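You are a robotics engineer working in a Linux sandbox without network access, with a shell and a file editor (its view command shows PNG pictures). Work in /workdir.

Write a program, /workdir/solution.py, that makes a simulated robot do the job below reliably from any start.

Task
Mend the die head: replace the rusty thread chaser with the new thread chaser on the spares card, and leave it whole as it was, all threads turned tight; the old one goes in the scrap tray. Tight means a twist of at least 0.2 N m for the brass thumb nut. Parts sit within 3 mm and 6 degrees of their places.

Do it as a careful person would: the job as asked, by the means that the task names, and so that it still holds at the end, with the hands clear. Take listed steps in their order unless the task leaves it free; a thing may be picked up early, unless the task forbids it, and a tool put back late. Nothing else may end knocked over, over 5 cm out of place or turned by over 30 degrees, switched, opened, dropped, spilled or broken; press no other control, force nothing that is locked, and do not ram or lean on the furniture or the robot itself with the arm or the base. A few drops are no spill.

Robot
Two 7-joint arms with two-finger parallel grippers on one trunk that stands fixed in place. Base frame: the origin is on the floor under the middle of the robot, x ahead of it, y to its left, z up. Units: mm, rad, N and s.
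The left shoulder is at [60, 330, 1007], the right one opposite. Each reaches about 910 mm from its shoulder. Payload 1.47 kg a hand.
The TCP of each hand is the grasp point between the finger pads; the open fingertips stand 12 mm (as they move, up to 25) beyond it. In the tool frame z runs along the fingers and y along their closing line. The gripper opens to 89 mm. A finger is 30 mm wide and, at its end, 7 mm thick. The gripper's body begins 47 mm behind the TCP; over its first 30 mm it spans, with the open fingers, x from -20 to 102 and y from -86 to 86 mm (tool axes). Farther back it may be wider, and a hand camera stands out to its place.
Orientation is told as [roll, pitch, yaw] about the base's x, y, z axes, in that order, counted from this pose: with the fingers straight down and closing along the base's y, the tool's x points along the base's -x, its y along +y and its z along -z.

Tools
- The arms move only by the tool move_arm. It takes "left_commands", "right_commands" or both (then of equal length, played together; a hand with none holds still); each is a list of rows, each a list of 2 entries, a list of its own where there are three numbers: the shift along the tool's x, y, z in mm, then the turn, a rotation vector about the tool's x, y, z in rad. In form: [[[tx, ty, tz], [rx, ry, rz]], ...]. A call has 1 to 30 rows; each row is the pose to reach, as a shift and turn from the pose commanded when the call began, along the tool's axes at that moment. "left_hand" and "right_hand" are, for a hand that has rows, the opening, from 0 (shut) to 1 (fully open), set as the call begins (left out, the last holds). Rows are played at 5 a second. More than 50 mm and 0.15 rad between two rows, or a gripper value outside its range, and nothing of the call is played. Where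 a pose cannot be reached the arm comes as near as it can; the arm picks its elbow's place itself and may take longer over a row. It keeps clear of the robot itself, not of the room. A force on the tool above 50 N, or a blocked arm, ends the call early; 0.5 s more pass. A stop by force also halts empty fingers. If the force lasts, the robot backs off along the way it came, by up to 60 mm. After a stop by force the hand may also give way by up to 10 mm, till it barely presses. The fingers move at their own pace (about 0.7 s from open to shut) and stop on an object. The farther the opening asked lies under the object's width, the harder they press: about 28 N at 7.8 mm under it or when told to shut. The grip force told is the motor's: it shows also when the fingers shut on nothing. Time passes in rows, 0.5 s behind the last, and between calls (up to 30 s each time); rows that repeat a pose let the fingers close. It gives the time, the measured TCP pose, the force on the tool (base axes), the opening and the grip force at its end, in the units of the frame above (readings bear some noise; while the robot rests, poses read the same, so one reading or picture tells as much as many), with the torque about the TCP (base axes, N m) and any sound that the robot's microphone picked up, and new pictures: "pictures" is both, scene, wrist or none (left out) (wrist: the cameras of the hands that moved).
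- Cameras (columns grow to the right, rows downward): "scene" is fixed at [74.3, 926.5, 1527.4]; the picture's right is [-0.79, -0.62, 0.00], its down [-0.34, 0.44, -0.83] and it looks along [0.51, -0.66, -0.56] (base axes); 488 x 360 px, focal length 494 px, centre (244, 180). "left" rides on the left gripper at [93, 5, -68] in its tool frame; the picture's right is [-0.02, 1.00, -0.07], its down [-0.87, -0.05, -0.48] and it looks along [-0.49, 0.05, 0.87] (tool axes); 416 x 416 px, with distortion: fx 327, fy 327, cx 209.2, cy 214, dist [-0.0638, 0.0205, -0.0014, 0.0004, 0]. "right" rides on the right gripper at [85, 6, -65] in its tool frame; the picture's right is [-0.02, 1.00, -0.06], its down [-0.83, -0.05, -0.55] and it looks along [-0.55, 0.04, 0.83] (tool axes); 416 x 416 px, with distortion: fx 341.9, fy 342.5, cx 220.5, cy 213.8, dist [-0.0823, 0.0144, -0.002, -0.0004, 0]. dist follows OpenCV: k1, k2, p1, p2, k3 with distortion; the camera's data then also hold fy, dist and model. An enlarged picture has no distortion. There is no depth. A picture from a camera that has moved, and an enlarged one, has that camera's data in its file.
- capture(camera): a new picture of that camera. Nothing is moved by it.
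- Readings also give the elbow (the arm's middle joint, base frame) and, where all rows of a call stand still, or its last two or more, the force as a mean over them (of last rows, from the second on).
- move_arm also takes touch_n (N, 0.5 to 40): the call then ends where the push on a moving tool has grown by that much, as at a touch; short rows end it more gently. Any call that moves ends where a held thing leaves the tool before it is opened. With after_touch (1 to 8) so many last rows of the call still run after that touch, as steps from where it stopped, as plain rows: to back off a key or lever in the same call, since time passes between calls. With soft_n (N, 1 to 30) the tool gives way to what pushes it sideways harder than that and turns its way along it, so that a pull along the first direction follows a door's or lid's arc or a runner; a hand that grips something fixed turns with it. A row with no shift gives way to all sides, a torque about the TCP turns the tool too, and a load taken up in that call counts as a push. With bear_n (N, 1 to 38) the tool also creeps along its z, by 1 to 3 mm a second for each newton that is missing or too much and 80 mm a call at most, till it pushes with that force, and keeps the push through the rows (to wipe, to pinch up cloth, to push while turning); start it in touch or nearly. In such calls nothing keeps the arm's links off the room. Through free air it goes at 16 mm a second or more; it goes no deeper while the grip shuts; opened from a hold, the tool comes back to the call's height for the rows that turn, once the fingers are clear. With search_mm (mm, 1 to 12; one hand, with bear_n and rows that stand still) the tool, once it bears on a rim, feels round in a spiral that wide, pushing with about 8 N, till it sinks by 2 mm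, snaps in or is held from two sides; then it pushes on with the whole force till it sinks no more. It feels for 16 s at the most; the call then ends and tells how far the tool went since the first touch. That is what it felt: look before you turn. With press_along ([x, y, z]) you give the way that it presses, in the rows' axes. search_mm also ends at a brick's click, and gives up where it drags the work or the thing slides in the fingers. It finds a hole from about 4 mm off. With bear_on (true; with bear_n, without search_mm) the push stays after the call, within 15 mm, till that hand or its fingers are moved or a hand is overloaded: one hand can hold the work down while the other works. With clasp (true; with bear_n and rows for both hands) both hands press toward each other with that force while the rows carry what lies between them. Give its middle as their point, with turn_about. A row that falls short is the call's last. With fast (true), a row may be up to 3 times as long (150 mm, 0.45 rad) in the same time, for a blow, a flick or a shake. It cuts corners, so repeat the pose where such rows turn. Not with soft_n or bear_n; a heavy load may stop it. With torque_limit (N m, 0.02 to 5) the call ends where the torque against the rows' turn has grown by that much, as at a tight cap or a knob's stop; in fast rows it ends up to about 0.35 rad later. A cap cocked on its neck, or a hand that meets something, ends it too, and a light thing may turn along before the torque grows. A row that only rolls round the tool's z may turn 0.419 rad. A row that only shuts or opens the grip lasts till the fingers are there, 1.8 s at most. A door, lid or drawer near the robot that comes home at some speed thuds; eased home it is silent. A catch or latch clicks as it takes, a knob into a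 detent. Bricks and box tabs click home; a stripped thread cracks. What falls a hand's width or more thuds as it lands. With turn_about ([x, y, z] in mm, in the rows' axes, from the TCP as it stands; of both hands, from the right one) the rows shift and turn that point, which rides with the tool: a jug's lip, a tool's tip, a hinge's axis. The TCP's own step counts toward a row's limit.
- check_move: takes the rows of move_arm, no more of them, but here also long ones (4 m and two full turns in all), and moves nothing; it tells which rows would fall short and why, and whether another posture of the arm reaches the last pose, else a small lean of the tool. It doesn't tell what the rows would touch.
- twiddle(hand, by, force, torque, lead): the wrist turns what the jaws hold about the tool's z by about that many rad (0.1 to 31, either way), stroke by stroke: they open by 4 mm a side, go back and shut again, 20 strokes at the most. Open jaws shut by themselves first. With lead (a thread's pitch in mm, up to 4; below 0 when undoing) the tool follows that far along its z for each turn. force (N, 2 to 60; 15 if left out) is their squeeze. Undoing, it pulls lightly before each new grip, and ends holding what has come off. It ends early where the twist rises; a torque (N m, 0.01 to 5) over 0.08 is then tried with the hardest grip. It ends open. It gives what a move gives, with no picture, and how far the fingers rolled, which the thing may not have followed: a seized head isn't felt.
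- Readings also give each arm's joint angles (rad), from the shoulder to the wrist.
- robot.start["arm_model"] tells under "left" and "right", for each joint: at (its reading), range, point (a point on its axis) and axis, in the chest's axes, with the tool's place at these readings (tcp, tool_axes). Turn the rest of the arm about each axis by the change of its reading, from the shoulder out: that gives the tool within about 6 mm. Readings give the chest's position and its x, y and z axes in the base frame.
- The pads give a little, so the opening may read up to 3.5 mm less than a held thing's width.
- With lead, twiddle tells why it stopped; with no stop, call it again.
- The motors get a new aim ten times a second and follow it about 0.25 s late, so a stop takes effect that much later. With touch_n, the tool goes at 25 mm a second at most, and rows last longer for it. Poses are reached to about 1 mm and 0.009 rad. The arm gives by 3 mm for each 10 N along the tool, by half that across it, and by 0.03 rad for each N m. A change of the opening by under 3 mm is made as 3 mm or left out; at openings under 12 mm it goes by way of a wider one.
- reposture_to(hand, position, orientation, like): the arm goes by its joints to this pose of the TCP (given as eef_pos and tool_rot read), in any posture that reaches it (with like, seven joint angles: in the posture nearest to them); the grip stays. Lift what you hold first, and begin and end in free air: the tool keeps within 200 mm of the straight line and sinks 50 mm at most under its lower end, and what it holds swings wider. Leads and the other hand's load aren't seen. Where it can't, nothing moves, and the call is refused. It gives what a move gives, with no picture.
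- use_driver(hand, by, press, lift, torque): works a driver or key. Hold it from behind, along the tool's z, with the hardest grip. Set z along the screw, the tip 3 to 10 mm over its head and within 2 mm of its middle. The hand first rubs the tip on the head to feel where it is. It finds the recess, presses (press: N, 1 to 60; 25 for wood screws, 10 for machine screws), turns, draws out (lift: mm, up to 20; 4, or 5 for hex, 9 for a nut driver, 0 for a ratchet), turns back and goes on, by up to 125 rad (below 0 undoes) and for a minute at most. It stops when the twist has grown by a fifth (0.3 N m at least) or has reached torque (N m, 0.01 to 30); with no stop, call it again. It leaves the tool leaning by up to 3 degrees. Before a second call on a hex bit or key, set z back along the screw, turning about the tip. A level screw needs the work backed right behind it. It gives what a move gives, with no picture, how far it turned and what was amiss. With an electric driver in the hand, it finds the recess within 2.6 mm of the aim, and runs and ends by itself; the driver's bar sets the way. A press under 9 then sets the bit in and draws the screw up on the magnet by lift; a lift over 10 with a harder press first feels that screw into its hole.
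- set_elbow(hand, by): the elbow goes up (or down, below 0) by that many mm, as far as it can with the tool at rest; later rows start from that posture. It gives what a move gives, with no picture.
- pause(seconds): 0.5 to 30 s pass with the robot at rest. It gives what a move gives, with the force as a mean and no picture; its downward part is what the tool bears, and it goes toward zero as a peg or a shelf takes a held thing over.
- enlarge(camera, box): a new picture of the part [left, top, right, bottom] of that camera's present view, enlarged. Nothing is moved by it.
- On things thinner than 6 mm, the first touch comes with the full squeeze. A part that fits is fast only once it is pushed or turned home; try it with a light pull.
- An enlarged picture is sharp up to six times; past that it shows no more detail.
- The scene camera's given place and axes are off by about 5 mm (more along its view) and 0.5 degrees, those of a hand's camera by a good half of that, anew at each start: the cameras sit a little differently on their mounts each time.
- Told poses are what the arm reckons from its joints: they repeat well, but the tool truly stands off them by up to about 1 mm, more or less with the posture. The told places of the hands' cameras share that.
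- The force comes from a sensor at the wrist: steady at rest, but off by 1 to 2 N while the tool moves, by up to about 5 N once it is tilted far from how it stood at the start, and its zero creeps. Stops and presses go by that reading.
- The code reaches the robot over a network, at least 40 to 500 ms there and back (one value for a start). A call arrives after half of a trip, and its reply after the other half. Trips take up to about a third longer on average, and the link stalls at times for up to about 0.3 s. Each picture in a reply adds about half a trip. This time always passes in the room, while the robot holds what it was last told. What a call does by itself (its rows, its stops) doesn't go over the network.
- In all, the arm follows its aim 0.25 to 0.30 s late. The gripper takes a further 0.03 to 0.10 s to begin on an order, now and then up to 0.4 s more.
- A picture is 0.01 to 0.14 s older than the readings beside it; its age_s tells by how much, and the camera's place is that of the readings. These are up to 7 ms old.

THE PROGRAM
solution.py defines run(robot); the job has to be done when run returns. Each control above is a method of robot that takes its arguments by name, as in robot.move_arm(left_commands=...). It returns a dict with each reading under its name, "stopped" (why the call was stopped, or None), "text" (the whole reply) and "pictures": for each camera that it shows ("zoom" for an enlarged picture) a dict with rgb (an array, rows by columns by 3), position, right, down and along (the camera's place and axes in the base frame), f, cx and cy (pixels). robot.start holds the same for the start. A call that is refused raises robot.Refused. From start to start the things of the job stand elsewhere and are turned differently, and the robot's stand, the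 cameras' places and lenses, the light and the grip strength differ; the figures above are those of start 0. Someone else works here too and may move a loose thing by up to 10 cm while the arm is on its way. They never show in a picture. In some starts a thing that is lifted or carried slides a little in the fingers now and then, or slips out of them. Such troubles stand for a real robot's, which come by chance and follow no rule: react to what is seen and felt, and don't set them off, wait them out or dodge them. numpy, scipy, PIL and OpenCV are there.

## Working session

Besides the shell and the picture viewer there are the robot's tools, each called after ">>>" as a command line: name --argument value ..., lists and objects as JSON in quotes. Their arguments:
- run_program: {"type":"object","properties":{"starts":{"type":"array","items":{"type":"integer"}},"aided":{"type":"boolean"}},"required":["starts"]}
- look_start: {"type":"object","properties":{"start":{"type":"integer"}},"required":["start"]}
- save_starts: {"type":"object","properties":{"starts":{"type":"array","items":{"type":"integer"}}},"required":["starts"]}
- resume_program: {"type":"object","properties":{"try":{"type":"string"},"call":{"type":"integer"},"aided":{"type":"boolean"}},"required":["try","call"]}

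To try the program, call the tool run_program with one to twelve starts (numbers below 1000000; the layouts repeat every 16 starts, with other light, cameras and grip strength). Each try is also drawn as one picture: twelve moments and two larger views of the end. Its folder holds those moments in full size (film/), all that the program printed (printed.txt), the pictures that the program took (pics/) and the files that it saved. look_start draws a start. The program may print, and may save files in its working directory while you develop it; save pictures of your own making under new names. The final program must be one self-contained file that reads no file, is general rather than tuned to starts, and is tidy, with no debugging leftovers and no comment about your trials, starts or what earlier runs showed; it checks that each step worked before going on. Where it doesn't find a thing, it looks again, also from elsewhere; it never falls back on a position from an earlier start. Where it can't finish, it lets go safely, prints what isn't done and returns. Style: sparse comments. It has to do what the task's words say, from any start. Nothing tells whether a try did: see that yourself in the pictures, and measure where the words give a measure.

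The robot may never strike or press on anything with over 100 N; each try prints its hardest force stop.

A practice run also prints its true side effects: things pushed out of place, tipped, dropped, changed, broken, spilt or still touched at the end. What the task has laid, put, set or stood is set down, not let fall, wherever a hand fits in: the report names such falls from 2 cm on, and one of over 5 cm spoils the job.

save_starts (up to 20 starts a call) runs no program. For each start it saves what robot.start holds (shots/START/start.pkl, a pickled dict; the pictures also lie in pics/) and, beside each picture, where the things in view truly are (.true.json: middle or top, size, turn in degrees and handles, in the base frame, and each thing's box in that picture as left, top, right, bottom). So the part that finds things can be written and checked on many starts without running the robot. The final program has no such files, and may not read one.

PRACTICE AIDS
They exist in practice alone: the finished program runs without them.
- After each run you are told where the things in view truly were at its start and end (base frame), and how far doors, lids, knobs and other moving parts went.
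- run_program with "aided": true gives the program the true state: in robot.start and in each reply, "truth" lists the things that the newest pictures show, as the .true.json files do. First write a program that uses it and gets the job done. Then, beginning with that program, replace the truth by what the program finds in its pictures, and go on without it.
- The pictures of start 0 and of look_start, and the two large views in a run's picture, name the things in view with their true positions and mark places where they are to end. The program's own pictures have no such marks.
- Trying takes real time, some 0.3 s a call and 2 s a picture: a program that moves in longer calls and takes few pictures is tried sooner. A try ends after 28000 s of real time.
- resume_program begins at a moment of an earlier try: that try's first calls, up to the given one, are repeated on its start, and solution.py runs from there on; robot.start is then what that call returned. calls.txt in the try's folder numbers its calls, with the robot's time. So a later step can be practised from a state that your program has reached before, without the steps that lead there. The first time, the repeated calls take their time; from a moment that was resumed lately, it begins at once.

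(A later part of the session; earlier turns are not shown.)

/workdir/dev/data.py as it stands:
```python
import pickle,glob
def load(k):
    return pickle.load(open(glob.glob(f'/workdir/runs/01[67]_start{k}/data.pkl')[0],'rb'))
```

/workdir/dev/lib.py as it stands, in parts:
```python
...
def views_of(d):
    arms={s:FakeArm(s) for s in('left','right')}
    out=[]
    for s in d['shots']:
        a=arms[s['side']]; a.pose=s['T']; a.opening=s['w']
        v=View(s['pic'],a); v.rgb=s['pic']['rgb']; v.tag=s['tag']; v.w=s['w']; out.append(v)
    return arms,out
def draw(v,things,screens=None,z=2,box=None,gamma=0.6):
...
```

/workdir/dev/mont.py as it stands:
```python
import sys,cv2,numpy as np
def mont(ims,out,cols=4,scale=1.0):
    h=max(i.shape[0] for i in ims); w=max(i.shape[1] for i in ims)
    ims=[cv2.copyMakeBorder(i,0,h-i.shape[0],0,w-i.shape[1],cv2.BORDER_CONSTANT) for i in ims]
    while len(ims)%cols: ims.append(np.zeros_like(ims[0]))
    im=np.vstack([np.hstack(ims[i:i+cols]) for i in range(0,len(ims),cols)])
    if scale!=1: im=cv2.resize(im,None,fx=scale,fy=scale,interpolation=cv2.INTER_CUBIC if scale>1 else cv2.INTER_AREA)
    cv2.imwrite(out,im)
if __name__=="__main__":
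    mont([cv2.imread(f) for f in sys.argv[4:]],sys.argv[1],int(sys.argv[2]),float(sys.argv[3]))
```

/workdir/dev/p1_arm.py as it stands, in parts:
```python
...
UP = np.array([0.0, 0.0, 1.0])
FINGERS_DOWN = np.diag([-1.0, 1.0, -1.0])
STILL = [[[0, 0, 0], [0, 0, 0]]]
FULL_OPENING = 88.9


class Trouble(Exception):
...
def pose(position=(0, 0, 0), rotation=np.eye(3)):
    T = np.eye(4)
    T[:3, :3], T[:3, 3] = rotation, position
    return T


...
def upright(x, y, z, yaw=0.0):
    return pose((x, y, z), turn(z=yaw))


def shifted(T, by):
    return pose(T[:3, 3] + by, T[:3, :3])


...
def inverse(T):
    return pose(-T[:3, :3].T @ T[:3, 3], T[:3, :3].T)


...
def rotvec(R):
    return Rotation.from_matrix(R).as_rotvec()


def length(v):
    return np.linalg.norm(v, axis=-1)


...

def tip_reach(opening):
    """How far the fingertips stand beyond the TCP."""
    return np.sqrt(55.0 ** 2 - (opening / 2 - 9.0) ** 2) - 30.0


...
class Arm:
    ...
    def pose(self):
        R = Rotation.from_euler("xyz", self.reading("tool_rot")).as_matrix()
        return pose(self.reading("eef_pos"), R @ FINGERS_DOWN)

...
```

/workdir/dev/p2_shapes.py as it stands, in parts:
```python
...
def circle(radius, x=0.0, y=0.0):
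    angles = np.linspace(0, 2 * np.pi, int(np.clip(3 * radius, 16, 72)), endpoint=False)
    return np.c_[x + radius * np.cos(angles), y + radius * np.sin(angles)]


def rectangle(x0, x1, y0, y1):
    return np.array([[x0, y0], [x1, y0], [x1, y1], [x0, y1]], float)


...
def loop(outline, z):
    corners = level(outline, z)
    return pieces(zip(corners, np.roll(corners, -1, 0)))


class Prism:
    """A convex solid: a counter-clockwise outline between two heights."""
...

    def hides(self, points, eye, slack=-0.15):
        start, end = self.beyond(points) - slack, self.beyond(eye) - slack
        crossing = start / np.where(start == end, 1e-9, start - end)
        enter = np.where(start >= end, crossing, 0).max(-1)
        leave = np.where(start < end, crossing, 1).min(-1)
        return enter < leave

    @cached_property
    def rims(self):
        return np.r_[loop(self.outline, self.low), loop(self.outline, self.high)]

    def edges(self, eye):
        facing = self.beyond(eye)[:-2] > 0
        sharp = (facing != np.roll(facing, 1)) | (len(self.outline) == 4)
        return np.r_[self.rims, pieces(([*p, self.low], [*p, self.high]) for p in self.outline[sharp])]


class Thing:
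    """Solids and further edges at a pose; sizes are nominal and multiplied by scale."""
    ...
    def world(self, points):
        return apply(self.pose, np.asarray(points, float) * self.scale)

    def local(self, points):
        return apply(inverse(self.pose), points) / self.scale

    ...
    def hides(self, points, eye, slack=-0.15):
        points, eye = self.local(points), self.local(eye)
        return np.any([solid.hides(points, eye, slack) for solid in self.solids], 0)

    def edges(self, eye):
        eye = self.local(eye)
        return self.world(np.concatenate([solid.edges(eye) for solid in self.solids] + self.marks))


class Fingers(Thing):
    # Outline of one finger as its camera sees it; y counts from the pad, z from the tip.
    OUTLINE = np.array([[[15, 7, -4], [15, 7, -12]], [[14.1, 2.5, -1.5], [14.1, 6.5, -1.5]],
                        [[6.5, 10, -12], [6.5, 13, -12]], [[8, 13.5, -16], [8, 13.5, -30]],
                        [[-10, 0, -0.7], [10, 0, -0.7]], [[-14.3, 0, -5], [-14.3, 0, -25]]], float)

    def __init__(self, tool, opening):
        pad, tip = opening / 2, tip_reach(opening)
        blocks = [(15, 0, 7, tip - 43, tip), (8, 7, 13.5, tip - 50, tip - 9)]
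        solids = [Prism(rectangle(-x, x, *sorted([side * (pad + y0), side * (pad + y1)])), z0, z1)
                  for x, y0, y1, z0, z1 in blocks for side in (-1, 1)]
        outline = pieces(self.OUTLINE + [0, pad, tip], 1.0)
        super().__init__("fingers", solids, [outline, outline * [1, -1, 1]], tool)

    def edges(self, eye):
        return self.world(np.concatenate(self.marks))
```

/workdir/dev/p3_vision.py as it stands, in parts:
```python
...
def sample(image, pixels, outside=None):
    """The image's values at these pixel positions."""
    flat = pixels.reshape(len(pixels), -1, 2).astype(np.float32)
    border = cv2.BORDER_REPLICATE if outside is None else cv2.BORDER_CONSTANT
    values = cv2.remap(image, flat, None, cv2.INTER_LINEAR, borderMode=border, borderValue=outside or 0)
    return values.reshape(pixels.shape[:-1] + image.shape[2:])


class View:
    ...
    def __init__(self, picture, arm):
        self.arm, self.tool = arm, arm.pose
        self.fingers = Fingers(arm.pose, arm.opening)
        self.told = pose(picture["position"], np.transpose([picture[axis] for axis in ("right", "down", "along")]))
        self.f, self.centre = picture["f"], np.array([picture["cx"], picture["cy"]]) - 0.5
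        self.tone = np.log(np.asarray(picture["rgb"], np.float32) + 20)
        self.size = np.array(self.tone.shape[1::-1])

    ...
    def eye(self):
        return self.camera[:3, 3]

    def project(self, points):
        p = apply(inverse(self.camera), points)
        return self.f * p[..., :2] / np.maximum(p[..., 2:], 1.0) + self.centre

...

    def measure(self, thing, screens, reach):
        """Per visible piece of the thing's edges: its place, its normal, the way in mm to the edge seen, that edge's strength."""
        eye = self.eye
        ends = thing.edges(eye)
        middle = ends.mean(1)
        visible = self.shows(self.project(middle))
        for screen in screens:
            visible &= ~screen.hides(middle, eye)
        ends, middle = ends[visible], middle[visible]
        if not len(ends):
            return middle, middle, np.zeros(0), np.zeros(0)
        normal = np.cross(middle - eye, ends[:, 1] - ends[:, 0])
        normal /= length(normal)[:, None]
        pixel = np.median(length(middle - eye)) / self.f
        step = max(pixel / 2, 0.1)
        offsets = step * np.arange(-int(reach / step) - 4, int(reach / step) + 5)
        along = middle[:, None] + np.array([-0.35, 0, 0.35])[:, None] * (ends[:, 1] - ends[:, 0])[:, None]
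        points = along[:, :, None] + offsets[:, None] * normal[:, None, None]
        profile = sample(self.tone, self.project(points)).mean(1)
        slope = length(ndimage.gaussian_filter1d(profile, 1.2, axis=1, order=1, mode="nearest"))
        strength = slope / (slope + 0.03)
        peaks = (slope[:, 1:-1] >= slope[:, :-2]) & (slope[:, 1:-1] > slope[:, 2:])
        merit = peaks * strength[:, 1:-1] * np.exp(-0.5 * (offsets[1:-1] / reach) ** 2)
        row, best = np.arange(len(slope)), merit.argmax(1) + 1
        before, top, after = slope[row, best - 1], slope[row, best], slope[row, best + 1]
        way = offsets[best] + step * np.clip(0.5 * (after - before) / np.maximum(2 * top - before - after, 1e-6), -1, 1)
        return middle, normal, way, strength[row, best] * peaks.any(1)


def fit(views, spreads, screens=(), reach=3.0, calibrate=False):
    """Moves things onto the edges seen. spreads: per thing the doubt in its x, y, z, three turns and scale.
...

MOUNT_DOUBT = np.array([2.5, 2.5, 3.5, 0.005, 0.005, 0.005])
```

View /workdir/pics/m.png

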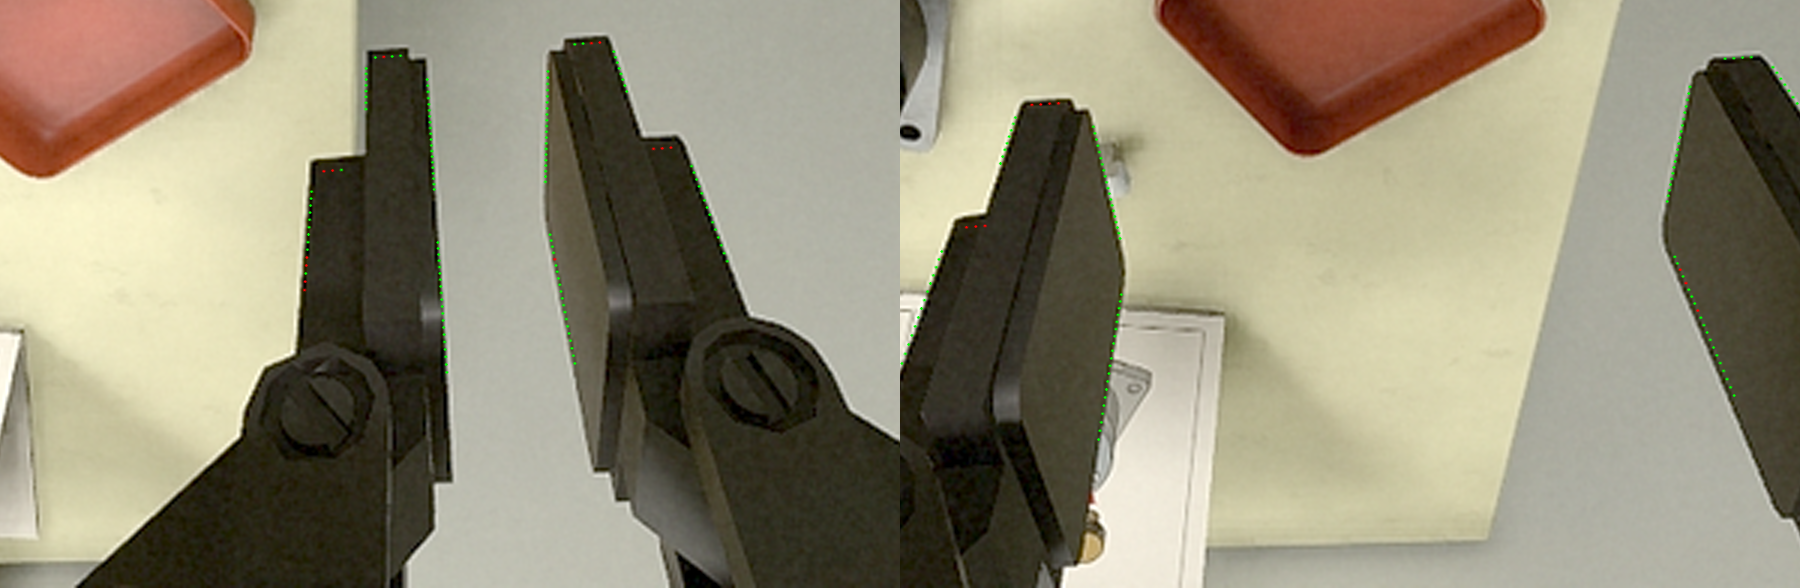

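```bash
cd /workdir && python3 - <<'E'
import re
s=open('dev/p3_vision.py').read()
s=s.replace('''self.tone = np.log(np.asarray(picture["rgb"], np.float32) + 20)
        self.size = np.array(self.tone.shape[1::-1])''','''self.rgb = np.asarray(picture["rgb"], np.float32)
        self.size = np.array(self.rgb.shape[1::-1])''')
s=s.replace('profile = sample(self.tone,','profile = sample(self.rgb,')
s=s.replace('strength = slope / (slope + 0.03)','strength = slope / (slope + 0.025 * (profile.mean(-1) + 30))')
s=s.replace('''

MOUNT_DOUBT = np.array([2.5, 2.5, 3.5, 0.005, 0.005, 0.005])
''','''

class Grid:
    """A level patch of the room, cut into square cells."""

    def __init__(self, centre, half, cell):
        self.cell, counts = cell, np.ceil(np.broadcast_to(half, 2) / cell)
        self.origin = np.asarray(centre)[:2] - counts * cell
        self.points = self.origin + cell * np.moveaxis(np.indices((2 * counts + 1).astype(int)), 0, -1)

    def at(self, z):
        return np.dstack([self.points, np.full(self.points.shape[:2], z)])

    def index(self, points):
        cells = np.rint((np.asarray(points)[..., :2] - self.origin) / self.cell).astype(int)
        return tuple(np.moveaxis(np.clip(cells, 0, np.array(self.points.shape[:2]) - 1), -1, 0))


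def edge_field(views, grid, z):
    """Direction (as a doubled angle) and clarity of the edges that the views show at this height."""
    field, count = 0, 0
    for view in views:
        pixels = view.project(grid.at(z))
        seen = sample(view.clear, pixels, outside=0) > 0.5
        blur = max(0.5 * grid.cell * view.f / (view.eye[2] - z), 0.5)
        image = sample(cv2.GaussianBlur(view.rgb, (0, 0), blur), pixels)
        gx, gy = np.gradient(image, axis=(0, 1))
        doubled = ((gx + 1j * gy) ** 2).sum(-1)
        field = field + seen * doubled / (abs(doubled) + (0.05 * (image.mean(-1) + 30)) ** 2)
        count = count + seen
    return field / np.maximum(count, min(len(views), 1.5))


def sightings(thing, views, grid, stances, count=3):
    """The best places on the grid for the thing's upper edges, as (score, pose); stances are poses to be slid about."""
    fields, found = {}, []
    for stance in stances:
        ghost = Thing(thing.name, thing.solids, thing.marks, stance, thing.scale)
        ends = ghost.edges(1e4 * UP)
        ends = ends[~ghost.hides(ends.mean(1) + UP, 1e4 * UP, 0.4) & (length((ends[:, 1] - ends[:, 0])[:, :2]) > 0.5)]
        middle, along = ends.mean(1), (ends[:, 1] - ends[:, 0])[:, :2] @ [1, 1j]
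        patch, heights = Grid((0, 0), abs(middle[:, :2]).max() + 2, grid.cell), 1.5 * np.rint(middle[:, 2] / 1.5)
        score = 0
        for z in np.unique(heights):
            if z not in fields:
                fields[z] = edge_field(views, grid, z)
            kernel = np.zeros(patch.points.shape[:2], complex)
            np.add.at(kernel, patch.index(middle[heights == z]), -(along ** 2 / abs(along))[heights == z] / abs(along).sum())
            for part in (np.real, np.imag):
                score = score + cv2.filter2D(part(fields[z]).astype(np.float32), -1, part(kernel).astype(np.float32))
        peaks = np.argwhere((score == ndimage.maximum_filter(score, 9)) & (score > 0.6 * score.max()))
        found += [(score[i, j], shifted(stance, [*grid.points[i, j], 0])) for i, j in peaks]
    best = []
    for score, place in sorted(found, key=lambda item: -item[0]):
        if len(best) < count and all(length(place[:2, 3] - other[:2, 3]) > 15 for _, other in best):
            best.append((score, place))
    return best
''')
s=s.replace('''    def measure(self''','''    @cached_property
    def clear(self):
        """One where the hand is not in the way."""
        mask = np.ones(self.rgb.shape[:2], np.float32)
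        for solid in self.fingers.solids:
            corners = self.project(self.fingers.world(solid.corners))
            cv2.fillConvexPoly(mask, cv2.convexHull(np.rint(corners).astype(np.int32)), 0)
        return cv2.erode(mask, np.ones((7, 7)))

    def measure(self''')
open('dev/p3_vision.py','w').write(s)
s=open('dev/p1_arm.py').read()
s=s.replace("FULL_OPENING = 88.9\n","FULL_OPENING = 88.9\nMOUNT_DOUBT = np.array([2.5, 2.5, 3.5, 0.005, 0.005, 0.005])\n")
open('dev/p1_arm.py','w').write(s)
s=open('dev/p2_shapes.py').read()
s=s.replace("(8, 7, 13.5, tip - 50, tip - 9)]","(8, 7, 13.5, tip - 50, tip - 9), (11, 2, 22, tip - 60, tip - 38),\n                  (11, 10, 60 - pad / 2, tip - 80, tip - 48)]")
s+='''

# Nominal sizes of the die head's parts in mm; the true scale is measured.
STUD_OFFSET, STUD_TOP, BODY_TOP = 39.0, 61.0, 36.0
POCKET_RADIUS, POCKET_FLOOR = 28.5, 25.3
CHASER_LENGTH, CHASER_WIDTH, CHASER_HEIGHT = 29.0, 11.5, 21.5
COVER_RADIUS, COVER_THICKNESS, BOSS_RADIUS, BOSS_TOP = 48.7, 6.0, 19.6, 17.8
NUT_RADIUS, NUT_HEIGHT, PITCH = 13.6, 23.5, 1.25


def make_body():
    solids = [Prism(rectangle(-55, 55, -55, 55), 0, 8.5), Prism(circle(48.5), 8.5, BODY_TOP)]
    solids += [Prism(circle(3.9, x), BODY_TOP, STUD_TOP - 1.5) for x in (-STUD_OFFSET, STUD_OFFSET)]
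    marks = [loop(circle(4.4, x, y), 8.5) for x in (-44, 44) for y in (-44, 44)]
    return Thing("die head", solids, marks)


def make_cover():
    solids = [Prism(circle(COVER_RADIUS), 0, COVER_THICKNESS), Prism(circle(BOSS_RADIUS), COVER_THICKNESS, BOSS_TOP)]
    marks = [loop(circle(12), BOSS_TOP)] + [loop(circle(4.8, x), COVER_THICKNESS) for x in (-STUD_OFFSET, STUD_OFFSET)]
    return Thing("cover", solids, marks)


def make_nut():
    return Thing("thumb nut", [Prism(circle(8), 0, 12), Prism(circle(NUT_RADIUS), 12, NUT_HEIGHT)])


def make_chaser(name):
    """The toothed nose points along -x."""
    x, y = CHASER_LENGTH / 2, CHASER_WIDTH / 2
    return Thing(name, [Prism(rectangle(-x, x, -y, y), 0, CHASER_HEIGHT), Prism(rectangle(-x - 4.5, -x, -y, y), 11, 19.5)])
'''
open('dev/p2_shapes.py','w').write(s)
s=open('dev/lib.py').read()
s=s.replace("v.rgb=s['pic']['rgb']; ","")
s+='''
def truth(d,name,low=False):
    ts=[t for t in d['things'] if t['name']==name]
    if low: ts=sorted(ts,key=lambda t:t['foot_top_z'][0])[:1]
    return ts
def tpose(t): return upright(t['centre'][0],t['centre'][1],t['foot_top_z'][0],np.radians(t['yaw']))
'''
open('dev/lib.py','w').write(s)
E
cat > dev/t_geo.py <<'E'
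from lib import *
import collections,pickle
ims=[]; G=collections.defaultdict(list); M={}
for k in range(16):
    d=load(k); arms,V=views_of(d)
    for a in arms.values():
        vs=[v for v in V if v.arm is a and v.tag!='chaser']
        fit(vs,{},reach=8,calibrate=True); fit(vs,{},reach=2,calibrate=True)
    tb=truth(d,'die head body')[0]; s=tb['size'][0]/110
    body,cover,nuts=make_body(),make_cover(),[make_nut(),make_nut()]
    tn=truth(d,'brass thumb nut'); tn=[tn[0]]+[t for t in tn if length(np.subtract(t['centre'],tn[0]['centre']))>20][:1]
    tt=[tb,truth(d,'die head cover')[0]]+tn; T=[body,cover]+nuts
    for t,x in zip(T,tt): t.pose=tpose(x); t.scale=s
    hv=[v for v in V if v.tag=='head']; a=hv[0].arm; m0=a.mount.copy()
    sp={t:np.array([3,3,3,0,0,0.03,0.02]) for t in T}
    fit(hv,sp,reach=2.5,calibrate=True); fit(hv,sp,reach=1,calibrate=True)
    print(k,a.side[0],(a.mount-m0)[:3],np.degrees(a.mount[3:]),*[np.r_[t.position-tpose(x)[:3,3],100*(t.scale/s-1)].round(1) for t,x in zip(T,tt)])
    M[k]={n:a.mount for n,a in arms.items()}; M[k]['s']=cover.scale
    for v in hv:
        for t in T:
            m,n,w,st=v.measure(t,T+[v.fingers],1.2); p=t.local(m); n=n@t.pose[:3,:3]
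            for pp,nn,ww,ss in zip(p,n,w/t.scale,st):
                c=np.zeros(2)
                if t is body and 55<length(pp[:2]) and abs(pp[:2]).max()<52: c=np.sign(pp[:2])*44
                r=pp[:2]-c; key=(t.name,round(length(r)),round(pp[2]))
                if t is body and abs(pp[:2]).max()>52: r=np.sign(r)*(abs(r)==abs(r).max()); key=('plate',55,round(pp[2]))
                if ss>0.4: G[key].append((nn[:2]@r/length(r),nn[2],nn[:2]@c/44,ww))
        m,n,w,st=v.measure(v.fingers,[],1.5); p=v.fingers.local(m); n=n@v.tool[:3,:3]
        n[:,1]*=np.sign(p[:,1]); p[:,1]=abs(p[:,1]); p-=[0,v.w/2,tip_reach(v.w)]
        for pp,nn,ww,ss in zip(p,n,w,st):
            i=np.argmin([length(pp-a)+length(pp-b)-length(a-b) for a,b in Fingers.OUTLINE])
            if ss>0.5: G[('fing',i,0)].append((*nn,ww))
    if k in(0,5): ims+=[draw(v,T+[v.fingers],z=2,box=(50,50,366,350)) for v in hv]
for key in sorted(G):
    A=np.array(G[key]); 
    if len(A)<150: continue
    x=np.zeros(3)
    for i in range(20):
        w=1/(1+((A[:,3]-A[:,:3]@x)/0.4)**2); x=np.linalg.solve((A[:,:3].T*w)@A[:,:3]+np.eye(3)*2,(A[:,:3].T*w)@A[:,3])
    print(key,len(A),x,np.median(abs(A[:,3]-A[:,:3]@x)).round(2))
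pickle.dump(M,open('mounts.pkl','wb'))
mont(ims,'/workdir/pics/m.png',3)
E
cd dev && time python3 t_geo.py
```

```text
0 l [ 0.32 -0.25  0.03] [ 0.1  -0.13 -0.4 ] [ 0.2  0.   5.9 -1. ] [-0.3 -0.3  1.1 -0.2] [-0.9 -0.2  1.3 -1.2] [ 0.9 -0.3  0.9 -0. ]
1 l [-0.14  1.21  0.24] [ 0.53 -0.11 -0.2 ] [ 0.2  0.1  5.2 -0.8] [ 0.2 -0.2  0.7 -0.2] [-0.4 -0.6  1.2 -1. ] [ 0.7  0.1  0.9 -0.5]
2 l [-0.01  0.47 -0.05] [0.17 0.06 0.2 ] [ 0.1  0.5  5.5 -0.8] [ 0.1  0.3  1.  -0.2] [ 0.3 -0.7  1.7 -0.9] [-0.4  0.2  1.1 -1. ]
3 l [-0.37 -0.17 -0.75] [-0.07  0.27 -0.1 ] [ 0.8  0.2  3.4 -0.3] [0.9 0.7 0.8 0.1] [ 1.4  0.2  1.4 -0.9] [ 0.4  1.2  1.5 -0.8]
4 r [0.57 0.09 1.04] [-0.02 -0.21  0.22] [-0.1 -0.3 -0.8 -1.9] [-0.7  0.4  0.2 -1. ] [-0.3 -0.1  1.3 -1.8] [-0.1  0.8  1.4 -1.9]
5 r [0.69 0.51 0.59] [ 0.14 -0.15  0.38] [-1.2 -0.3  3.8 -1.1] [-0.8  0.  -0.2 -0.5] [-0.5 -0.4  0.2 -1.7] [-0.9  0.5  0.2 -2.1]
6 r [-0.36  0.16 -0.52] [0.17 0.16 0.03] [-0.5 -0.4  3.9 -1.1] [ 0.4  0.   0.4 -0.6] [ 0.5  0.   1.2 -1.7] [ 0.1  0.9  1.9 -1.7]
7 r [ 0.46 -0.02  0.67] [-0.15 -0.5  -0.2 ] [ 0.2  0.1  6.1 -1.2] [ 0.1  0.4  0.5 -0.1] [-0.2 -0.2  0.6 -1. ] [-0.5  0.4  1.3 -1.3]
8 l [-0.29 -0.11  0.72] [-0.17 -0.1  -0.46] [ 0.2  0.1  7.3 -1.5] [ 0.3 -0.2  1.7 -0.9] [-0.9 -0.2  2.2 -1.9] [ 0.5  0.8  2.1 -1.7]
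9 r [-0.09  0.67 -0.95] [-0.18 -0.    0.17] [ 0.  -0.6  5.6 -1.3] [ 0.2  0.3  2.1 -0.6] [ 0.  -0.4  2.4 -1.4] [ 0.7  0.3  2.3 -1.4]
10 r [0.52 0.72 0.03] [ 0.3   0.1  -0.31] [ 0.3  0.5  4.6 -0.5] [ 0.2 -0.   1.4  0.1] [-0.5  0.   1.8 -0.8] [ 0.1  0.1  1.4 -0.8]
11 l [ 0.86 -1.17 -0.37] [ 0.05 -0.17 -0.78] [-0.8  0.1  7.6 -1.6] [ 0.3 -0.3  1.1 -0. ] [-0.8 -0.2  1.2 -0.1] [ 0.3  0.6  1.6 -1.1]
12 l [ 0.52 -0.08 -0.41] [-0.06 -0.31  0.02] [ 0.8 -0.8  8.  -0.5] [ 0.8 -1.1  2.9 -0. ] [ 0.2 -1.5  3.  -1. ] [ 0.3 -0.8  2.9 -0.6]
13 r [-0.08  0.25  0.16] [0.11 0.08 0.12] [ 0.6  0.2  4.8 -1.1] [-0.1  0.3  0.8 -0.5] [ 0.4 -0.1  2.  -1.4] [ 0.2 -0.1  1.7 -1.6]
14 r [0.06 0.33 0.21] [-0.21 -0.18  0.19] [-0.5 -1.2  3.7 -0.3] [-0.3 -0.9  0.1  0.3] [-0.6 -1.1 -0.1 -0.6] [-1.  -0.6  0.7 -0.8]
15 l [-0.38  0.19 -0.43] [-0.03  0.6   0.12] [-0.2 -1.6  2.3 -0.1] [-0.5 -0.8 -1.2  0.6] [ 0.3 -0.7  0.7 -1.1] [-0.3 -0.7  0.5 -0.9]
('cover', 12, 18) 1728 [0.07 0.31 0.  ] 0.08
('cover', 20, 6) 1165 [-0.11  0.14  0.  ] 0.11
('cover', 20, 18) 2769 [-0.03 -0.78  0.  ] 0.2
('cover', 49, 0) 2216 [0.08 0.44 0.  ] 0.07
('cover', 49, 6) 5519 [-0.03  0.01  0.  ] 0.15
('die head', 4, 8) 1043 [-0.08  0.31  1.03] 0.28
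('die head', 4, 9) 586 [-0.06  0.06  1.08] 0.21
('die head', 48, 8) 1460 [ 0.28 -0.33  0.  ] 0.26
('die head', 48, 9) 910 [ 0.33 -0.68  0.  ] 0.24
('die head', 48, 36) 1949 [-0.12 -0.05  0.  ] 0.42
('fing', np.int64(0), 0) 746 [ 0.42 -0.14  0.  ] 0.11
('fing', np.int64(1), 0) 375 [0.27 0.   0.33] 0.34
('fing', np.int64(2), 0) 248 [0.7  0.   0.89] 0.42
('fing', np.int64(3), 0) 1130 [-0.4   0.25 -0.  ] 0.1
('fing', np.int64(4), 0) 1916 [0.   0.11 0.05] 0.13
('fing', np.int64(5), 0) 1822 [-0.56 -0.03  0.  ] 0.15
('plate', 55, 0) 4213 [-0.23 -0.83  0.  ] 0.31
('plate', 55, 8) 4848 [-0.06  0.31  0.  ] 0.17
('plate', 55, 9) 2839 [-0.06  0.03  0.  ] 0.13
('thumb nut', 8, 0) 519 [-0.15  0.15  0.  ] 0.14
('thumb nut', 14, 12) 1893 [-0.13  1.2   0.  ] 0.12
('thumb nut', 14, 13) 189 [-0.14  0.    0.  ] 0.12
('thumb nut', 14, 14) 189 [-0.1  0.   0. ] 0.12
('thumb nut', 14, 16) 189 [-0.07  0.    0.  ] 0.13
('thumb nut', 14, 18) 189 [-0.07  0.    0.  ] 0.12
('thumb nut', 14, 19) 188 [-0.07  0.    0.  ] 0.13
('thumb nut', 14, 21) 188 [-0.02  0.    0.  ] 0.09
('thumb nut', 14, 23) 1937 [ 0.05 -0.05  0.  ] 0.06
('thumb nut', 14, 24) 1917 [ 0.07 -0.06  0.  ] 0.07
real	0m30.944s
user	0m50.318s
sys	0m0.241s
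```

View /workdir/pics/m.png

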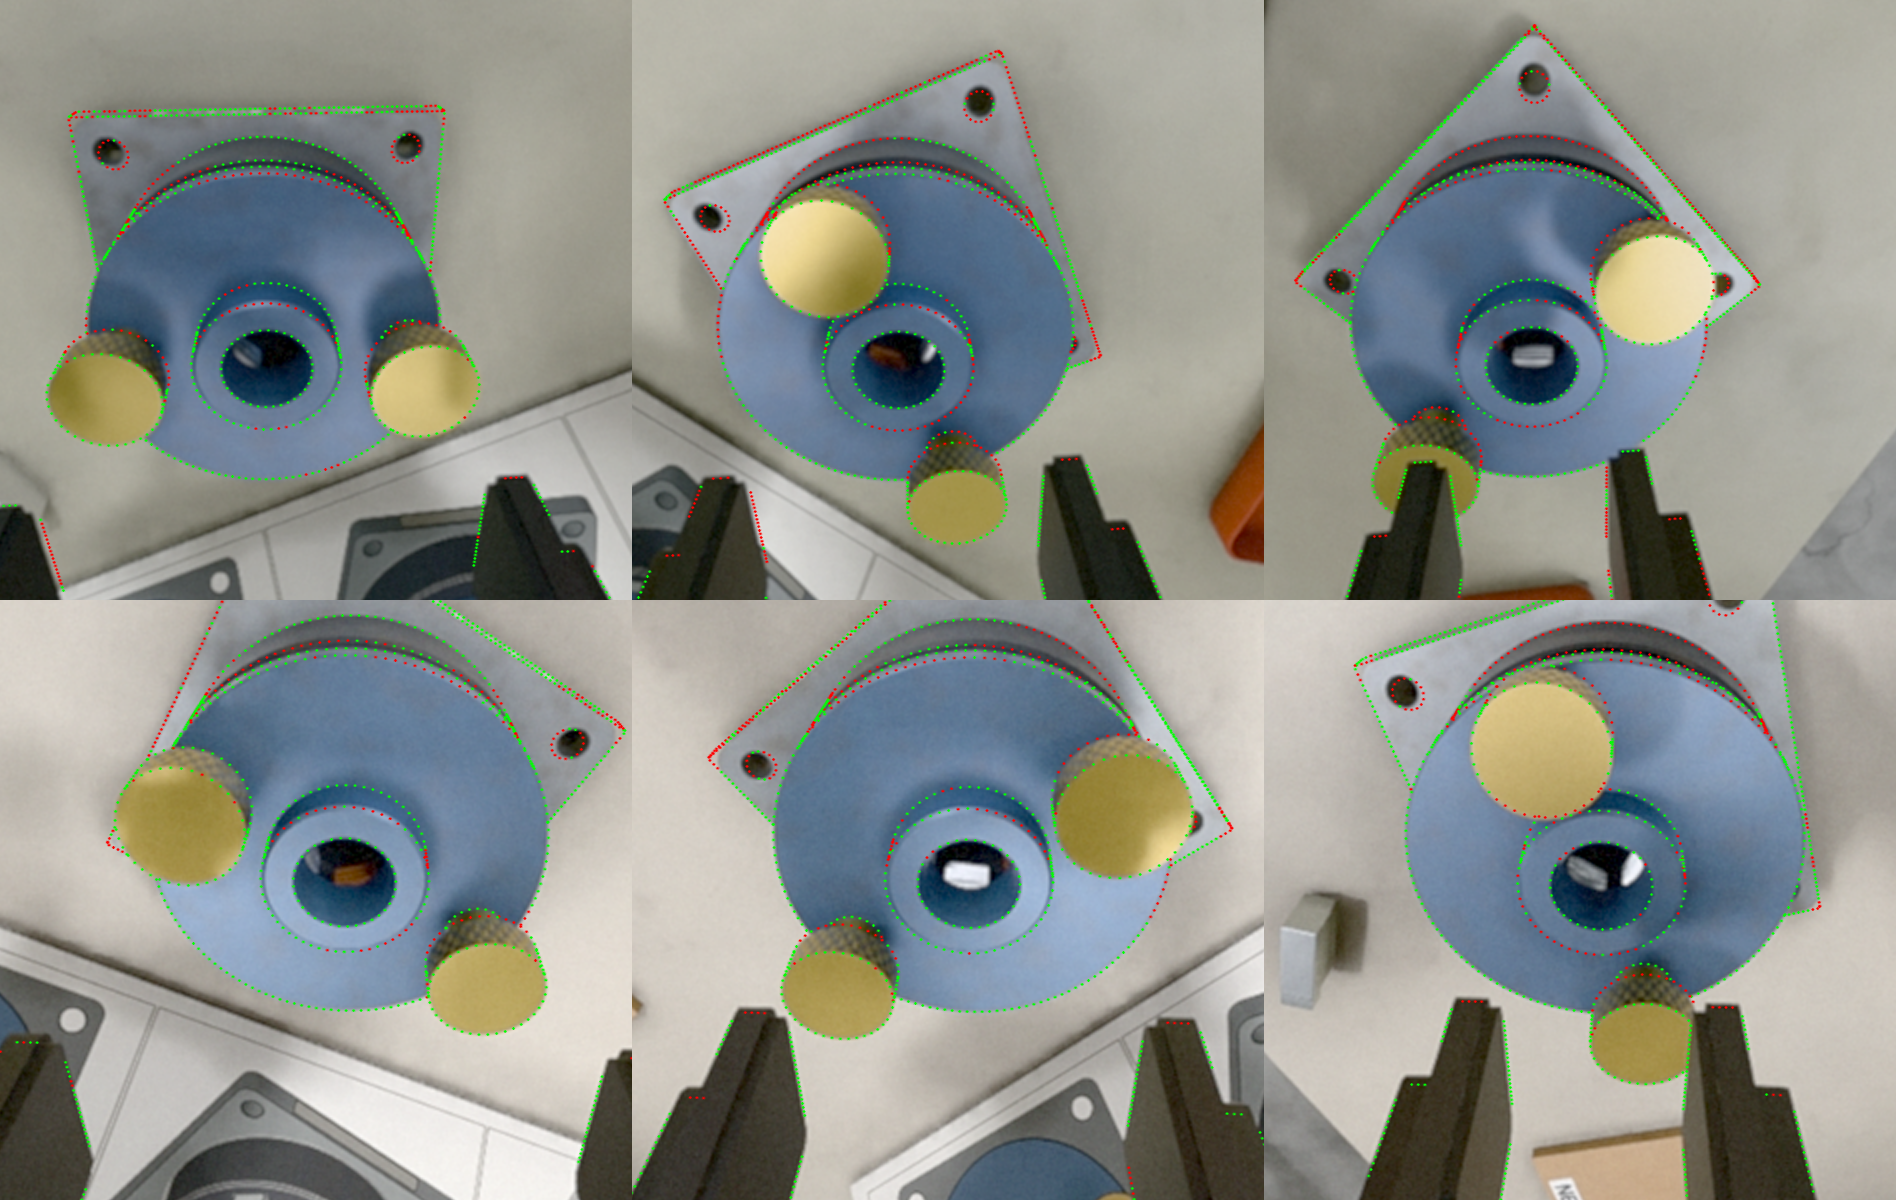

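```bash
cd /workdir && python3 - <<'E'
s=open('dev/p2_shapes.py').read()
s=s.replace("8.5","13.7").replace("2"+"13.7","28.5").replace("(-44, 44)","(-45, 45)").replace("rectangle(-55, 55, -55, 55)","rectangle(-54.8, 54.8, -54.8, 54.8)")
s=s.replace("Prism(circle(8), 0, 12), Prism(circle(NUT_RADIUS), 12,","Prism(circle(7.8), 0, 13.7), Prism(circle(NUT_RADIUS), 13.7,")
s=s.replace("[[6.5, 10, -12], [6.5, 13, -12]]","[[7.2, 10, -11.1], [7.2, 13, -11.1]]").replace("[[14.1, 2.5, -1.5], [14.1, 6.5, -1.5]]","[[14.3, 2.5, -1.2], [14.3, 6.5, -1.2]]")
open('dev/p2_shapes.py','w').write(s)
E
grep -n "POCKET_RADIUS," dev/p2_shapes.py
cat > dev/t_fing2.py <<'E'
from lib import *
R=[]
for k in range(16):
    arms,V=views_of(load(k))
    for a in arms.values():
        vs=[v for v in V if v.arm is a and v.tag!='chaser']
        fit(vs,{},reach=8,calibrate=True); fit(vs,{},reach=3,calibrate=True)
        row=[]
        for v in vs:
            m,n,w,st=v.measure(v.fingers,[],2); p=v.fingers.local(m); n=n@v.tool[:3,:3]
            A=np.c_[n[:,1]*np.sign(p[:,1])/2,n[:,1],n[:,2]]; x=np.zeros(3)
            for i in range(20):
                ww=st**2/(1+((w-A@x)/0.5)**2); x=np.linalg.solve((A.T*ww)@A+np.eye(3)*.01,(A.T*ww)@w)
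            R.append((v.w,*x,np.median(abs(w-A@x)))); row.append(np.r_[v.w,x].round(1))
        if k<5: print(k,a.side[0],*row)
R=np.array(R)
for w in (15,30,45,55,70,80):
    r=R[abs(R[:,0]-w)<4]; print(w,len(r),np.median(r,0),r.std(0))
E
cd dev && time python3 t_fing2.py
```

```text
116:POCKET_RADIUS, POCKET_FLOOR = 28.5, 25.3
0 l [15.7  0.2  0.1 -0.1] [70.4 -0.3  1.1 -0.5] [45.2  0.4 -0.3  0.1] [80.5 -0.1 -0.  -0.2] [55.6  0.1 -0.   0.3] [30.4  0.2  0.4 -0. ]
0 r [14.8 -0.1  0.   0.2] [69.7 -0.6 -0.4 -0.6] [44.8 -0.1  0.1 -0.1]
1 l [14.5  0.1  0.3 -0.1] [70.4 -0.2  0.1  0.1] [45.2  0.1  0.1 -0.1] [80.1 -0.  -0.1 -0.4] [55.3  0.1 -0.2 -0. ] [30.4  0.1 -0.2  0.2]
1 r [14.5  0.1  0.1  0.5] [69.5 -0.7 -0.5 -0.1] [44.4 -0.3 -0.  -0.2]
2 l [14.7  0.2 -0.1 -0. ] [69.6 -0.2 -0.  -0. ] [44.7 -0.4  0.8 -0.3] [79.5 -0.2  0.4 -0.8] [54.9 -0.3  0.   0.1] [29.7 -0.  -0.   0.1]
2 r [14.7  0.3  0.2 -0. ] [70.5 -0.3  0.1 -0.1] [45.3 -0.  -0.2 -0.2]
3 l [14.7  0.3 -1.1 -0.1] [69.6  0.1  0.1  0.1] [44.4  0.2  0.4  0.2] [80.4  0.1  0.1  0. ] [55.5  0.1 -0.3  0.4] [29.7 -0.2 -0.  -0. ]
3 r [14.7  0.2  0.1 -0.1] [69.6 -0.1 -0.4 -0.1] [44.7 -0.   0.  -0.1]
4 l [14.8  0.   0.   0.1] [69.5 -0.1 -0.  -0. ] [44.9  0.3 -1.1  1.4]
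4 r [14.8  0.2 -0.  -0.1] [69.5  0.1 -0.2  0.1] [44.4  0.1 -0.4 -0.3] [79.6 -0.2  0.3 -0.2] [54.4 -0.1  0.  -0.2] [29.6  0.1  0.2  0. ]
15 32 [14.8   0.16  0.01  0.    0.07] [0.31 0.14 0.3  0.32 0.02]
30 16 [29.8   0.03  0.07 -0.01  0.08] [0.32 0.14 0.17 0.19 0.01]
45 32 [44.8  -0.03  0.04 -0.09  0.1 ] [0.29 0.28 0.32 0.46 0.02]
55 16 [55.   -0.07 -0.   -0.05  0.11] [0.38 0.15 0.12 0.27 0.02]
70 32 [69.7  -0.22  0.03 -0.08  0.12] [0.32 0.3  0.35 0.34 0.02]
80 16 [79.95 -0.19 -0.06 -0.12  0.14] [0.36 0.25 0.38 0.32 0.03]
real	0m6.314s
user	0m6.018s
sys	0m0.220s
```

```bash
cd /workdir && python3 - <<'E'
s=open('dev/p3_vision.py').read()
s=s.replace('''        self.arm, self.tool = arm, arm.pose
        self.fingers = Fingers(arm.pose, arm.opening)
        self.told = pose(picture["position"], np.transpose([picture[axis] for axis in ("right", "down", "along")]))
''','''        self.arm, self.told = arm, camera_pose(picture)
        self.tool = self.told @ inverse(arm.bracket)
        self.fingers = Fingers(self.tool, arm.opening)
''')
open('dev/p3_vision.py','w').write(s)
s=open('dev/p1_arm.py').read()
s=s.replace('''def tip_reach''','''def camera_pose(picture):
    return pose(picture["position"], np.transpose([picture[axis] for axis in ("right", "down", "along")]))


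def tip_reach''')
open('dev/p1_arm.py','w').write(s)
s=open('dev/data.py').read()
s=s.replace("return pickle.load(open(glob.glob(f'/workdir/runs/01[67]_start{k}/data.pkl')[0],'rb'))","d=pickle.load(open(glob.glob(f'/workdir/runs/01[67]_start{k}/data.pkl')[0],'rb')); d['start']=pickle.load(open(f'/workdir/shots/{k}/start.pkl','rb')); return d")
open('dev/data.py','w').write(s)
s=open('dev/lib.py').read()
s=s.replace("    out=[]\n","""    out=[]
    for n,a in arms.items():
        st=d['start']; T=pose(st[n+'_eef_pos'],Rotation.from_euler('xyz',st[n+'_tool_rot']).as_matrix()@FINGERS_DOWN)
        a.bracket=inverse(T)@camera_pose(st['pictures'][n])
""",1).replace("v.w=s['w'];","v.w=s['w']; v.T=s['T'];")
open('dev/lib.py','w').write(s)
E
cd dev && python3 t_fing2.py | tail -8; python3 -c "
from lib import *
for k in (0,3):
  a,V=views_of(load(k))
  for v in V: print(v.tag,(inverse(v.T)@v.tool)[:3,3],1000*rotvec((inverse(v.T)@v.tool)[:3,:3]),v.f,v.centre)
" | head -12;  OMP_NUM_THREADS=1 python3 t_geo.py
```

```text
4 l [14.8  0.1 -0.   0.1] [69.5 -0.  -0.  -0.2] [44.9 -0.2  0.  -0. ]
4 r [14.8  0.3  0.1  0.1] [69.5 -0.2 -0.  -0.2] [44.4  0.1  0.  -0. ] [79.6 -0.3  0.  -0.1] [54.4  0.   0.  -0.1] [29.6  0.  -0.   0.1]
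15 32 [14.8   0.15  0.    0.11  0.07] [0.31 0.13 0.04 0.07 0.01]
30 16 [29.8   0.02  0.01  0.06  0.08] [0.32 0.1  0.02 0.07 0.01]
45 32 [44.8   0.03  0.   -0.01  0.09] [0.29 0.11 0.02 0.06 0.01]
55 16 [55.   -0.15  0.   -0.06  0.12] [0.38 0.14 0.02 0.07 0.01]
70 32 [69.7  -0.25 -0.01 -0.18  0.13] [0.32 0.13 0.03 0.08 0.02]
80 16 [79.95 -0.34  0.01 -0.24  0.14] [0.36 0.14 0.03 0.11 0.02]
survey [ 0.44 -0.21 -0.6 ] [ 1.62 -1.1   2.05] 313.4 [208.9 212.7]
survey [-0.26  0.79 -0.04] [1.51 0.52 0.96] 313.4 [208.9 212.7]
survey [ 0.25 -0.55 -0.03] [0.92 0.58 1.77] 313.4 [208.9 212.7]
survey [ 0.09 -0.01  0.04] [ 0.   -0.29 -1.06] 321.5 [220.1 212.2]
survey [-0.04 -0.45 -0.32] [-0.61  0.29 -0.21] 321.5 [220.1 212.2]
survey [ 0.37  0.02 -0.41] [-0.74  0.45 -1.79] 321.5 [220.1 212.2]
head [ 0.13 -0.27 -0.12] [ 1.7  -0.52  1.1 ] 313.4 [208.9 212.7]
head [ 0.32 -0.25  0.16] [1.76 0.39 1.95] 313.4 [208.9 212.7]
head [ 0.21  0.07 -0.16] [0.26 1.05 0.66] 313.4 [208.9 212.7]
chaser [1.27 0.4  1.01] [ 0.43  2.63 -1.46] 931.0 [276.8 296.4]
chaser [ 0.62  0.22 -0.08] [-1.17  0.83 -1.21] 930.5 [279.5 299.1]
survey [-0.11 -1.03 -0.09] [ 0.19 -0.78  1.29] 383.5 [202.7 208.2]
0 l [0.   0.51 0.09] [ 0.14 -0.02  0.05] [0. 0. 0. 0.] [-0.3 -0.3 -0.2 -0.1] [-0.6 -0.3  0.2 -1.2] [ 0.6 -0.2 -0.2 -0.1]
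1 l [-0.08  0.51 -0.07] [ 0.64 -0.02 -0.09] [0. 0. 0. 0.] [ 0.2 -0.2  0.5 -0. ] [-0.3 -0.6  1.1 -0.9] [ 0.6  0.1  0.9 -0.4]
2 l [-0.09  0.07 -0.24] [0.03 0.02 0.08] [0. 0. 0. 0.] [ 0.1  0.2  1.4 -0.5] [ 0.2 -0.9  2.  -1.2] [-0.3  0.3  1.3 -1.2]
3 l [-0.13 -0.1  -0.26] [-0.04  0.17 -0.04] [0. 0. 0. 0.] [ 0.9  0.7  0.9 -0.3] [ 1.4  0.3  1.2 -0.9] [ 0.3  1.1  1.4 -0.7]
4 r [0.26 0.06 0.16] [ 0.   -0.28  0.11] [0. 0. 0. 0.] [-0.7  0.4  1.  -1.1] [-0.3 -0.1  1.7 -1.3] [-0.1  0.8  2.  -1.7]
5 r [ 0.11 -0.04  0.22] [ 0.06 -0.12  0.1 ] [0. 0. 0. 0.] [-0.8 -0.   0.3 -0.8] [-0.7 -0.6  0.7 -1.8] [-0.8  0.6  0.3 -1.8]
6 r [-0.06 -0.63 -0.21] [ 0.09 -0.01 -0.19] [0. 0. 0. 0.] [ 0.4  0.   0.3 -0.7] [ 0.4 -0.1  0.7 -1.4] [ 0.2  0.9  1.6 -1.3]
7 r [ 0.35 -0.54  0.36] [-0.32 -0.43 -0.08] [0. 0. 0. 0.] [ 0.2  0.4  0.9 -0.4] [-0.1 -0.3  1.1 -1.1] [-0.6  0.5  1.6 -1.2]
8 l [-0.01 -0.18 -0.01] [-0.12 -0.15 -0.2 ] [0. 0. 0. 0.] [ 0.3 -0.2  1.  -0.7] [-0.6 -0.2  1.3 -1.4] [ 0.3  0.7  1.2 -1.3]
9 r [-0.11 -0.58 -0.33] [-0.15 -0.05  0.04] [0. 0. 0. 0.] [ 0.2  0.3  1.1 -0.4] [ 0.1 -0.2  1.2 -1. ] [ 0.7  0.2  1.1 -0.9]
10 r [-0.15  0.3  -0.32] [ 0.45 -0.03 -0.2 ] [0. 0. 0. 0.] [ 0.2 -0.   1.8 -0.4] [-0.5 -0.1  1.8 -1.1] [ 0.1  0.3  1.6 -1. ]
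11 l [0.03 0.18 0.09] [ 0.23 -0.21  0.25] [0. 0. 0. 0.] [-0.1 -0.3  1.1 -0.6] [-0.6 -0.1  1.2 -0.7] [-0.7  0.7  1.7 -1.7]
12 l [0.13 0.1  0.14] [-0.14 -0.26  0.05] [0. 0. 0. 0.] [ 0.8 -1.1  3.  -0.5] [ 0.2 -1.6  3.  -1.3] [ 0.3 -0.6  2.9 -1.1]
13 r [ 0.22 -0.29  0.28] [ 0.12  0.03 -0.12] [0. 0. 0. 0.] [-0.1  0.3  0.5 -0.5] [ 0.3 -0.1  1.5 -1.1] [ 0.4 -0.1  1.2 -1.1]
14 r [ 0.01 -0.06  0.05] [-0.19 -0.22 -0.01] [0. 0. 0. 0.] [-0.3 -0.9  1.2 -0.1] [-0.6 -1.3  0.9 -0.9] [-0.9 -0.4  1.7 -1. ]
15 l [-0.13 -0.21 -0.21] [-0.27 -0.01  0.  ] [0. 0. 0. 0.] [-0.4 -0.8  1.2 -0.3] [ 0.1 -1.   2.5 -1.8] [-0.  -0.5  2.  -1.5]
('cover', 12, 18) 1728 [0.08 0.29 0.  ] 0.07
('cover', 20, 6) 1164 [-0.12  0.11  0.  ] 0.11
('cover', 20, 18) 2769 [-0.03 -0.81  0.  ] 0.19
('cover', 49, 0) 2236 [0.07 0.41 0.  ] 0.07
('cover', 49, 6) 5565 [-0.04  0.03  0.  ] 0.14
('fing', np.int64(0), 0) 746 [ 0.14 -0.06  0.  ] 0.05
('fing', np.int64(1), 0) 375 [0.21 0.   0.  ] 0.06
('fing', np.int64(2), 0) 259 [-0.07  0.    0.26] 0.12
('fing', np.int64(3), 0) 1130 [-0.64  0.32 -0.  ] 0.05
('fing', np.int64(4), 0) 1917 [-0.    0.06 -0.04] 0.06
('fing', np.int64(5), 0) 1820 [-0.88  0.   -0.  ] 0.08
('thumb nut', 8, 0) 617 [0.01 0.2  0.  ] 0.14
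('thumb nut', 14, 14) 1891 [-0.09 -0.18  0.  ] 0.09
('thumb nut', 14, 15) 189 [-0.11  0.    0.  ] 0.12
('thumb nut', 14, 16) 189 [-0.1  0.   0. ] 0.12
('thumb nut', 14, 18) 189 [-0.09  0.    0.  ] 0.13
('thumb nut', 14, 19) 189 [-0.1  0.   0. ] 0.14
('thumb nut', 14, 21) 188 [-0.05  0.    0.  ] 0.11
('thumb nut', 14, 23) 2494 [ 0.03 -0.02  0.  ] 0.06
('thumb nut', 14, 24) 1367 [ 0.04 -0.03  0.  ] 0.06
```

```bash
cd /workdir && sed -i 's/circle(413.7)/circle(48.6)/' dev/p2_shapes.py && cat > dev/t_fing3.py <<'E'
from lib import *
# joint fit of finger outline + mounts (priors only), Schur complement
D=[views_of(load(k)) for k in range(16)]
cams=[[v for v in V if v.arm is a and v.tag!='chaser'] for arms,V in D for a in arms.values()]
for vs in cams: fit(vs,{},reach=8,calibrate=True); fit(vs,{},reach=2,calibrate=True)
O0=Fingers.OUTLINE.copy()
for it in range(6):
    H=np.eye(18)/0.7**2; b=-(Fingers.OUTLINE-O0)[:,0].ravel()/0.7**2; res=[]
    for vs in cams:
        for v in vs: v.fingers=Fingers(v.tool,v.w)
        fit(vs,{},reach=1,calibrate=True)
        A=[];B=[];W=[];Y=[]
        for v in vs:
            m,n,w,st=v.measure(v.fingers,[],1); p=v.fingers.local(m); ax=v.tool[:3,:3]
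            B.append(-np.c_[n@ax,np.cross(m-v.eye,n)@ax]); n=n@ax
            n[:,1]*=np.sign(p[:,1]); p[:,1]=abs(p[:,1]); p-=[0,v.w/2,tip_reach(v.w)]
            i=np.argmin([length(p-a)+length(p-b_)-length(a-b_) for a,b_ in Fingers.OUTLINE],0)
            a=np.zeros((len(p),6,3)); a[np.arange(len(p)),i]=n; A.append(a.reshape(-1,18)); Y.append(w); W.append(st**2/(1+(w/0.25)**2)**2/0.3**2)
        A,B,W,Y=map(np.concatenate,(A,B,W,Y)); res.append(np.median(abs(Y)))
        Hbb=(B.T*W)@B+np.diag(1/MOUNT_DOUBT**2); Hab=(A.T*W)@B; bb=(B.T*W)@Y-vs[0].arm.mount/MOUNT_DOUBT**2
        H+=(A.T*W)@A-Hab@np.linalg.solve(Hbb,Hab.T); b+=(A.T*W)@Y-Hab@np.linalg.solve(Hbb,bb)
    x=np.linalg.solve(H,b).reshape(6,1,3); Fingers.OUTLINE=Fingers.OUTLINE+x
    M=np.array([vs[0].arm.mount for vs in cams]); M[:,3:]*=57.3
    print(np.mean(res).round(3),M.mean(0),M.std(0))
print(Fingers.OUTLINE.round(2).tolist()); print(np.sqrt(np.diag(np.linalg.inv(H))).reshape(6,3))
Mc=np.array([vs[0].arm.bracket[:3,:3].T@vs[0].arm.mount[:3] for vs in cams]); print(Mc.mean(0),Mc.std(0))
E
cd dev; export OMP_NUM_THREADS=1; python3 t_fing3.py
```

```text
0.099 [-0.16  0.72  1.13  0.02 -0.07 -0.  ] [2.28 1.57 2.65 0.18 0.09 0.14]
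0.053 [ 0.15  0.73  0.49  0.03  0.   -0.  ] [2.25 1.56 2.69 0.19 0.08 0.14]
0.048 [ 0.22  0.73  0.36  0.04  0.02 -0.01] [2.26 1.56 2.69 0.19 0.07 0.14]
0.048 [ 0.24  0.73  0.33  0.04  0.02 -0.01] [2.25 1.56 2.7  0.19 0.07 0.14]
0.049 [ 0.25  0.73  0.32  0.04  0.03 -0.01] [2.26 1.56 2.7  0.19 0.07 0.14]
0.048 [ 0.25  0.73  0.31  0.04  0.03 -0.01] [2.26 1.55 2.7  0.19 0.07 0.14]
[[[15.66, 6.93, -4.0], [15.66, 6.93, -12.0]], [[15.1, 2.5, -1.97], [15.1, 6.5, -1.97]], [[6.16, 10.0, -10.11], [6.16, 13.0, -10.11]], [[7.6, 13.92, -16.0], [7.6, 13.92, -30.0]], [[-10.0, 0.1, -1.32], [10.0, 0.1, -1.32]], [[-14.93, 0.09, -5.0], [-14.93, 0.09, -25.0]]]
[[0.27 0.02 0.7 ]
 [0.33 0.7  0.4 ]
 [0.39 0.7  0.42]
 [0.27 0.02 0.7 ]
 [0.7  0.01 0.36]
 [0.27 0.01 0.7 ]]
[ 0.77 -0.41  0.13] [1.51 1.61 3.13]
```

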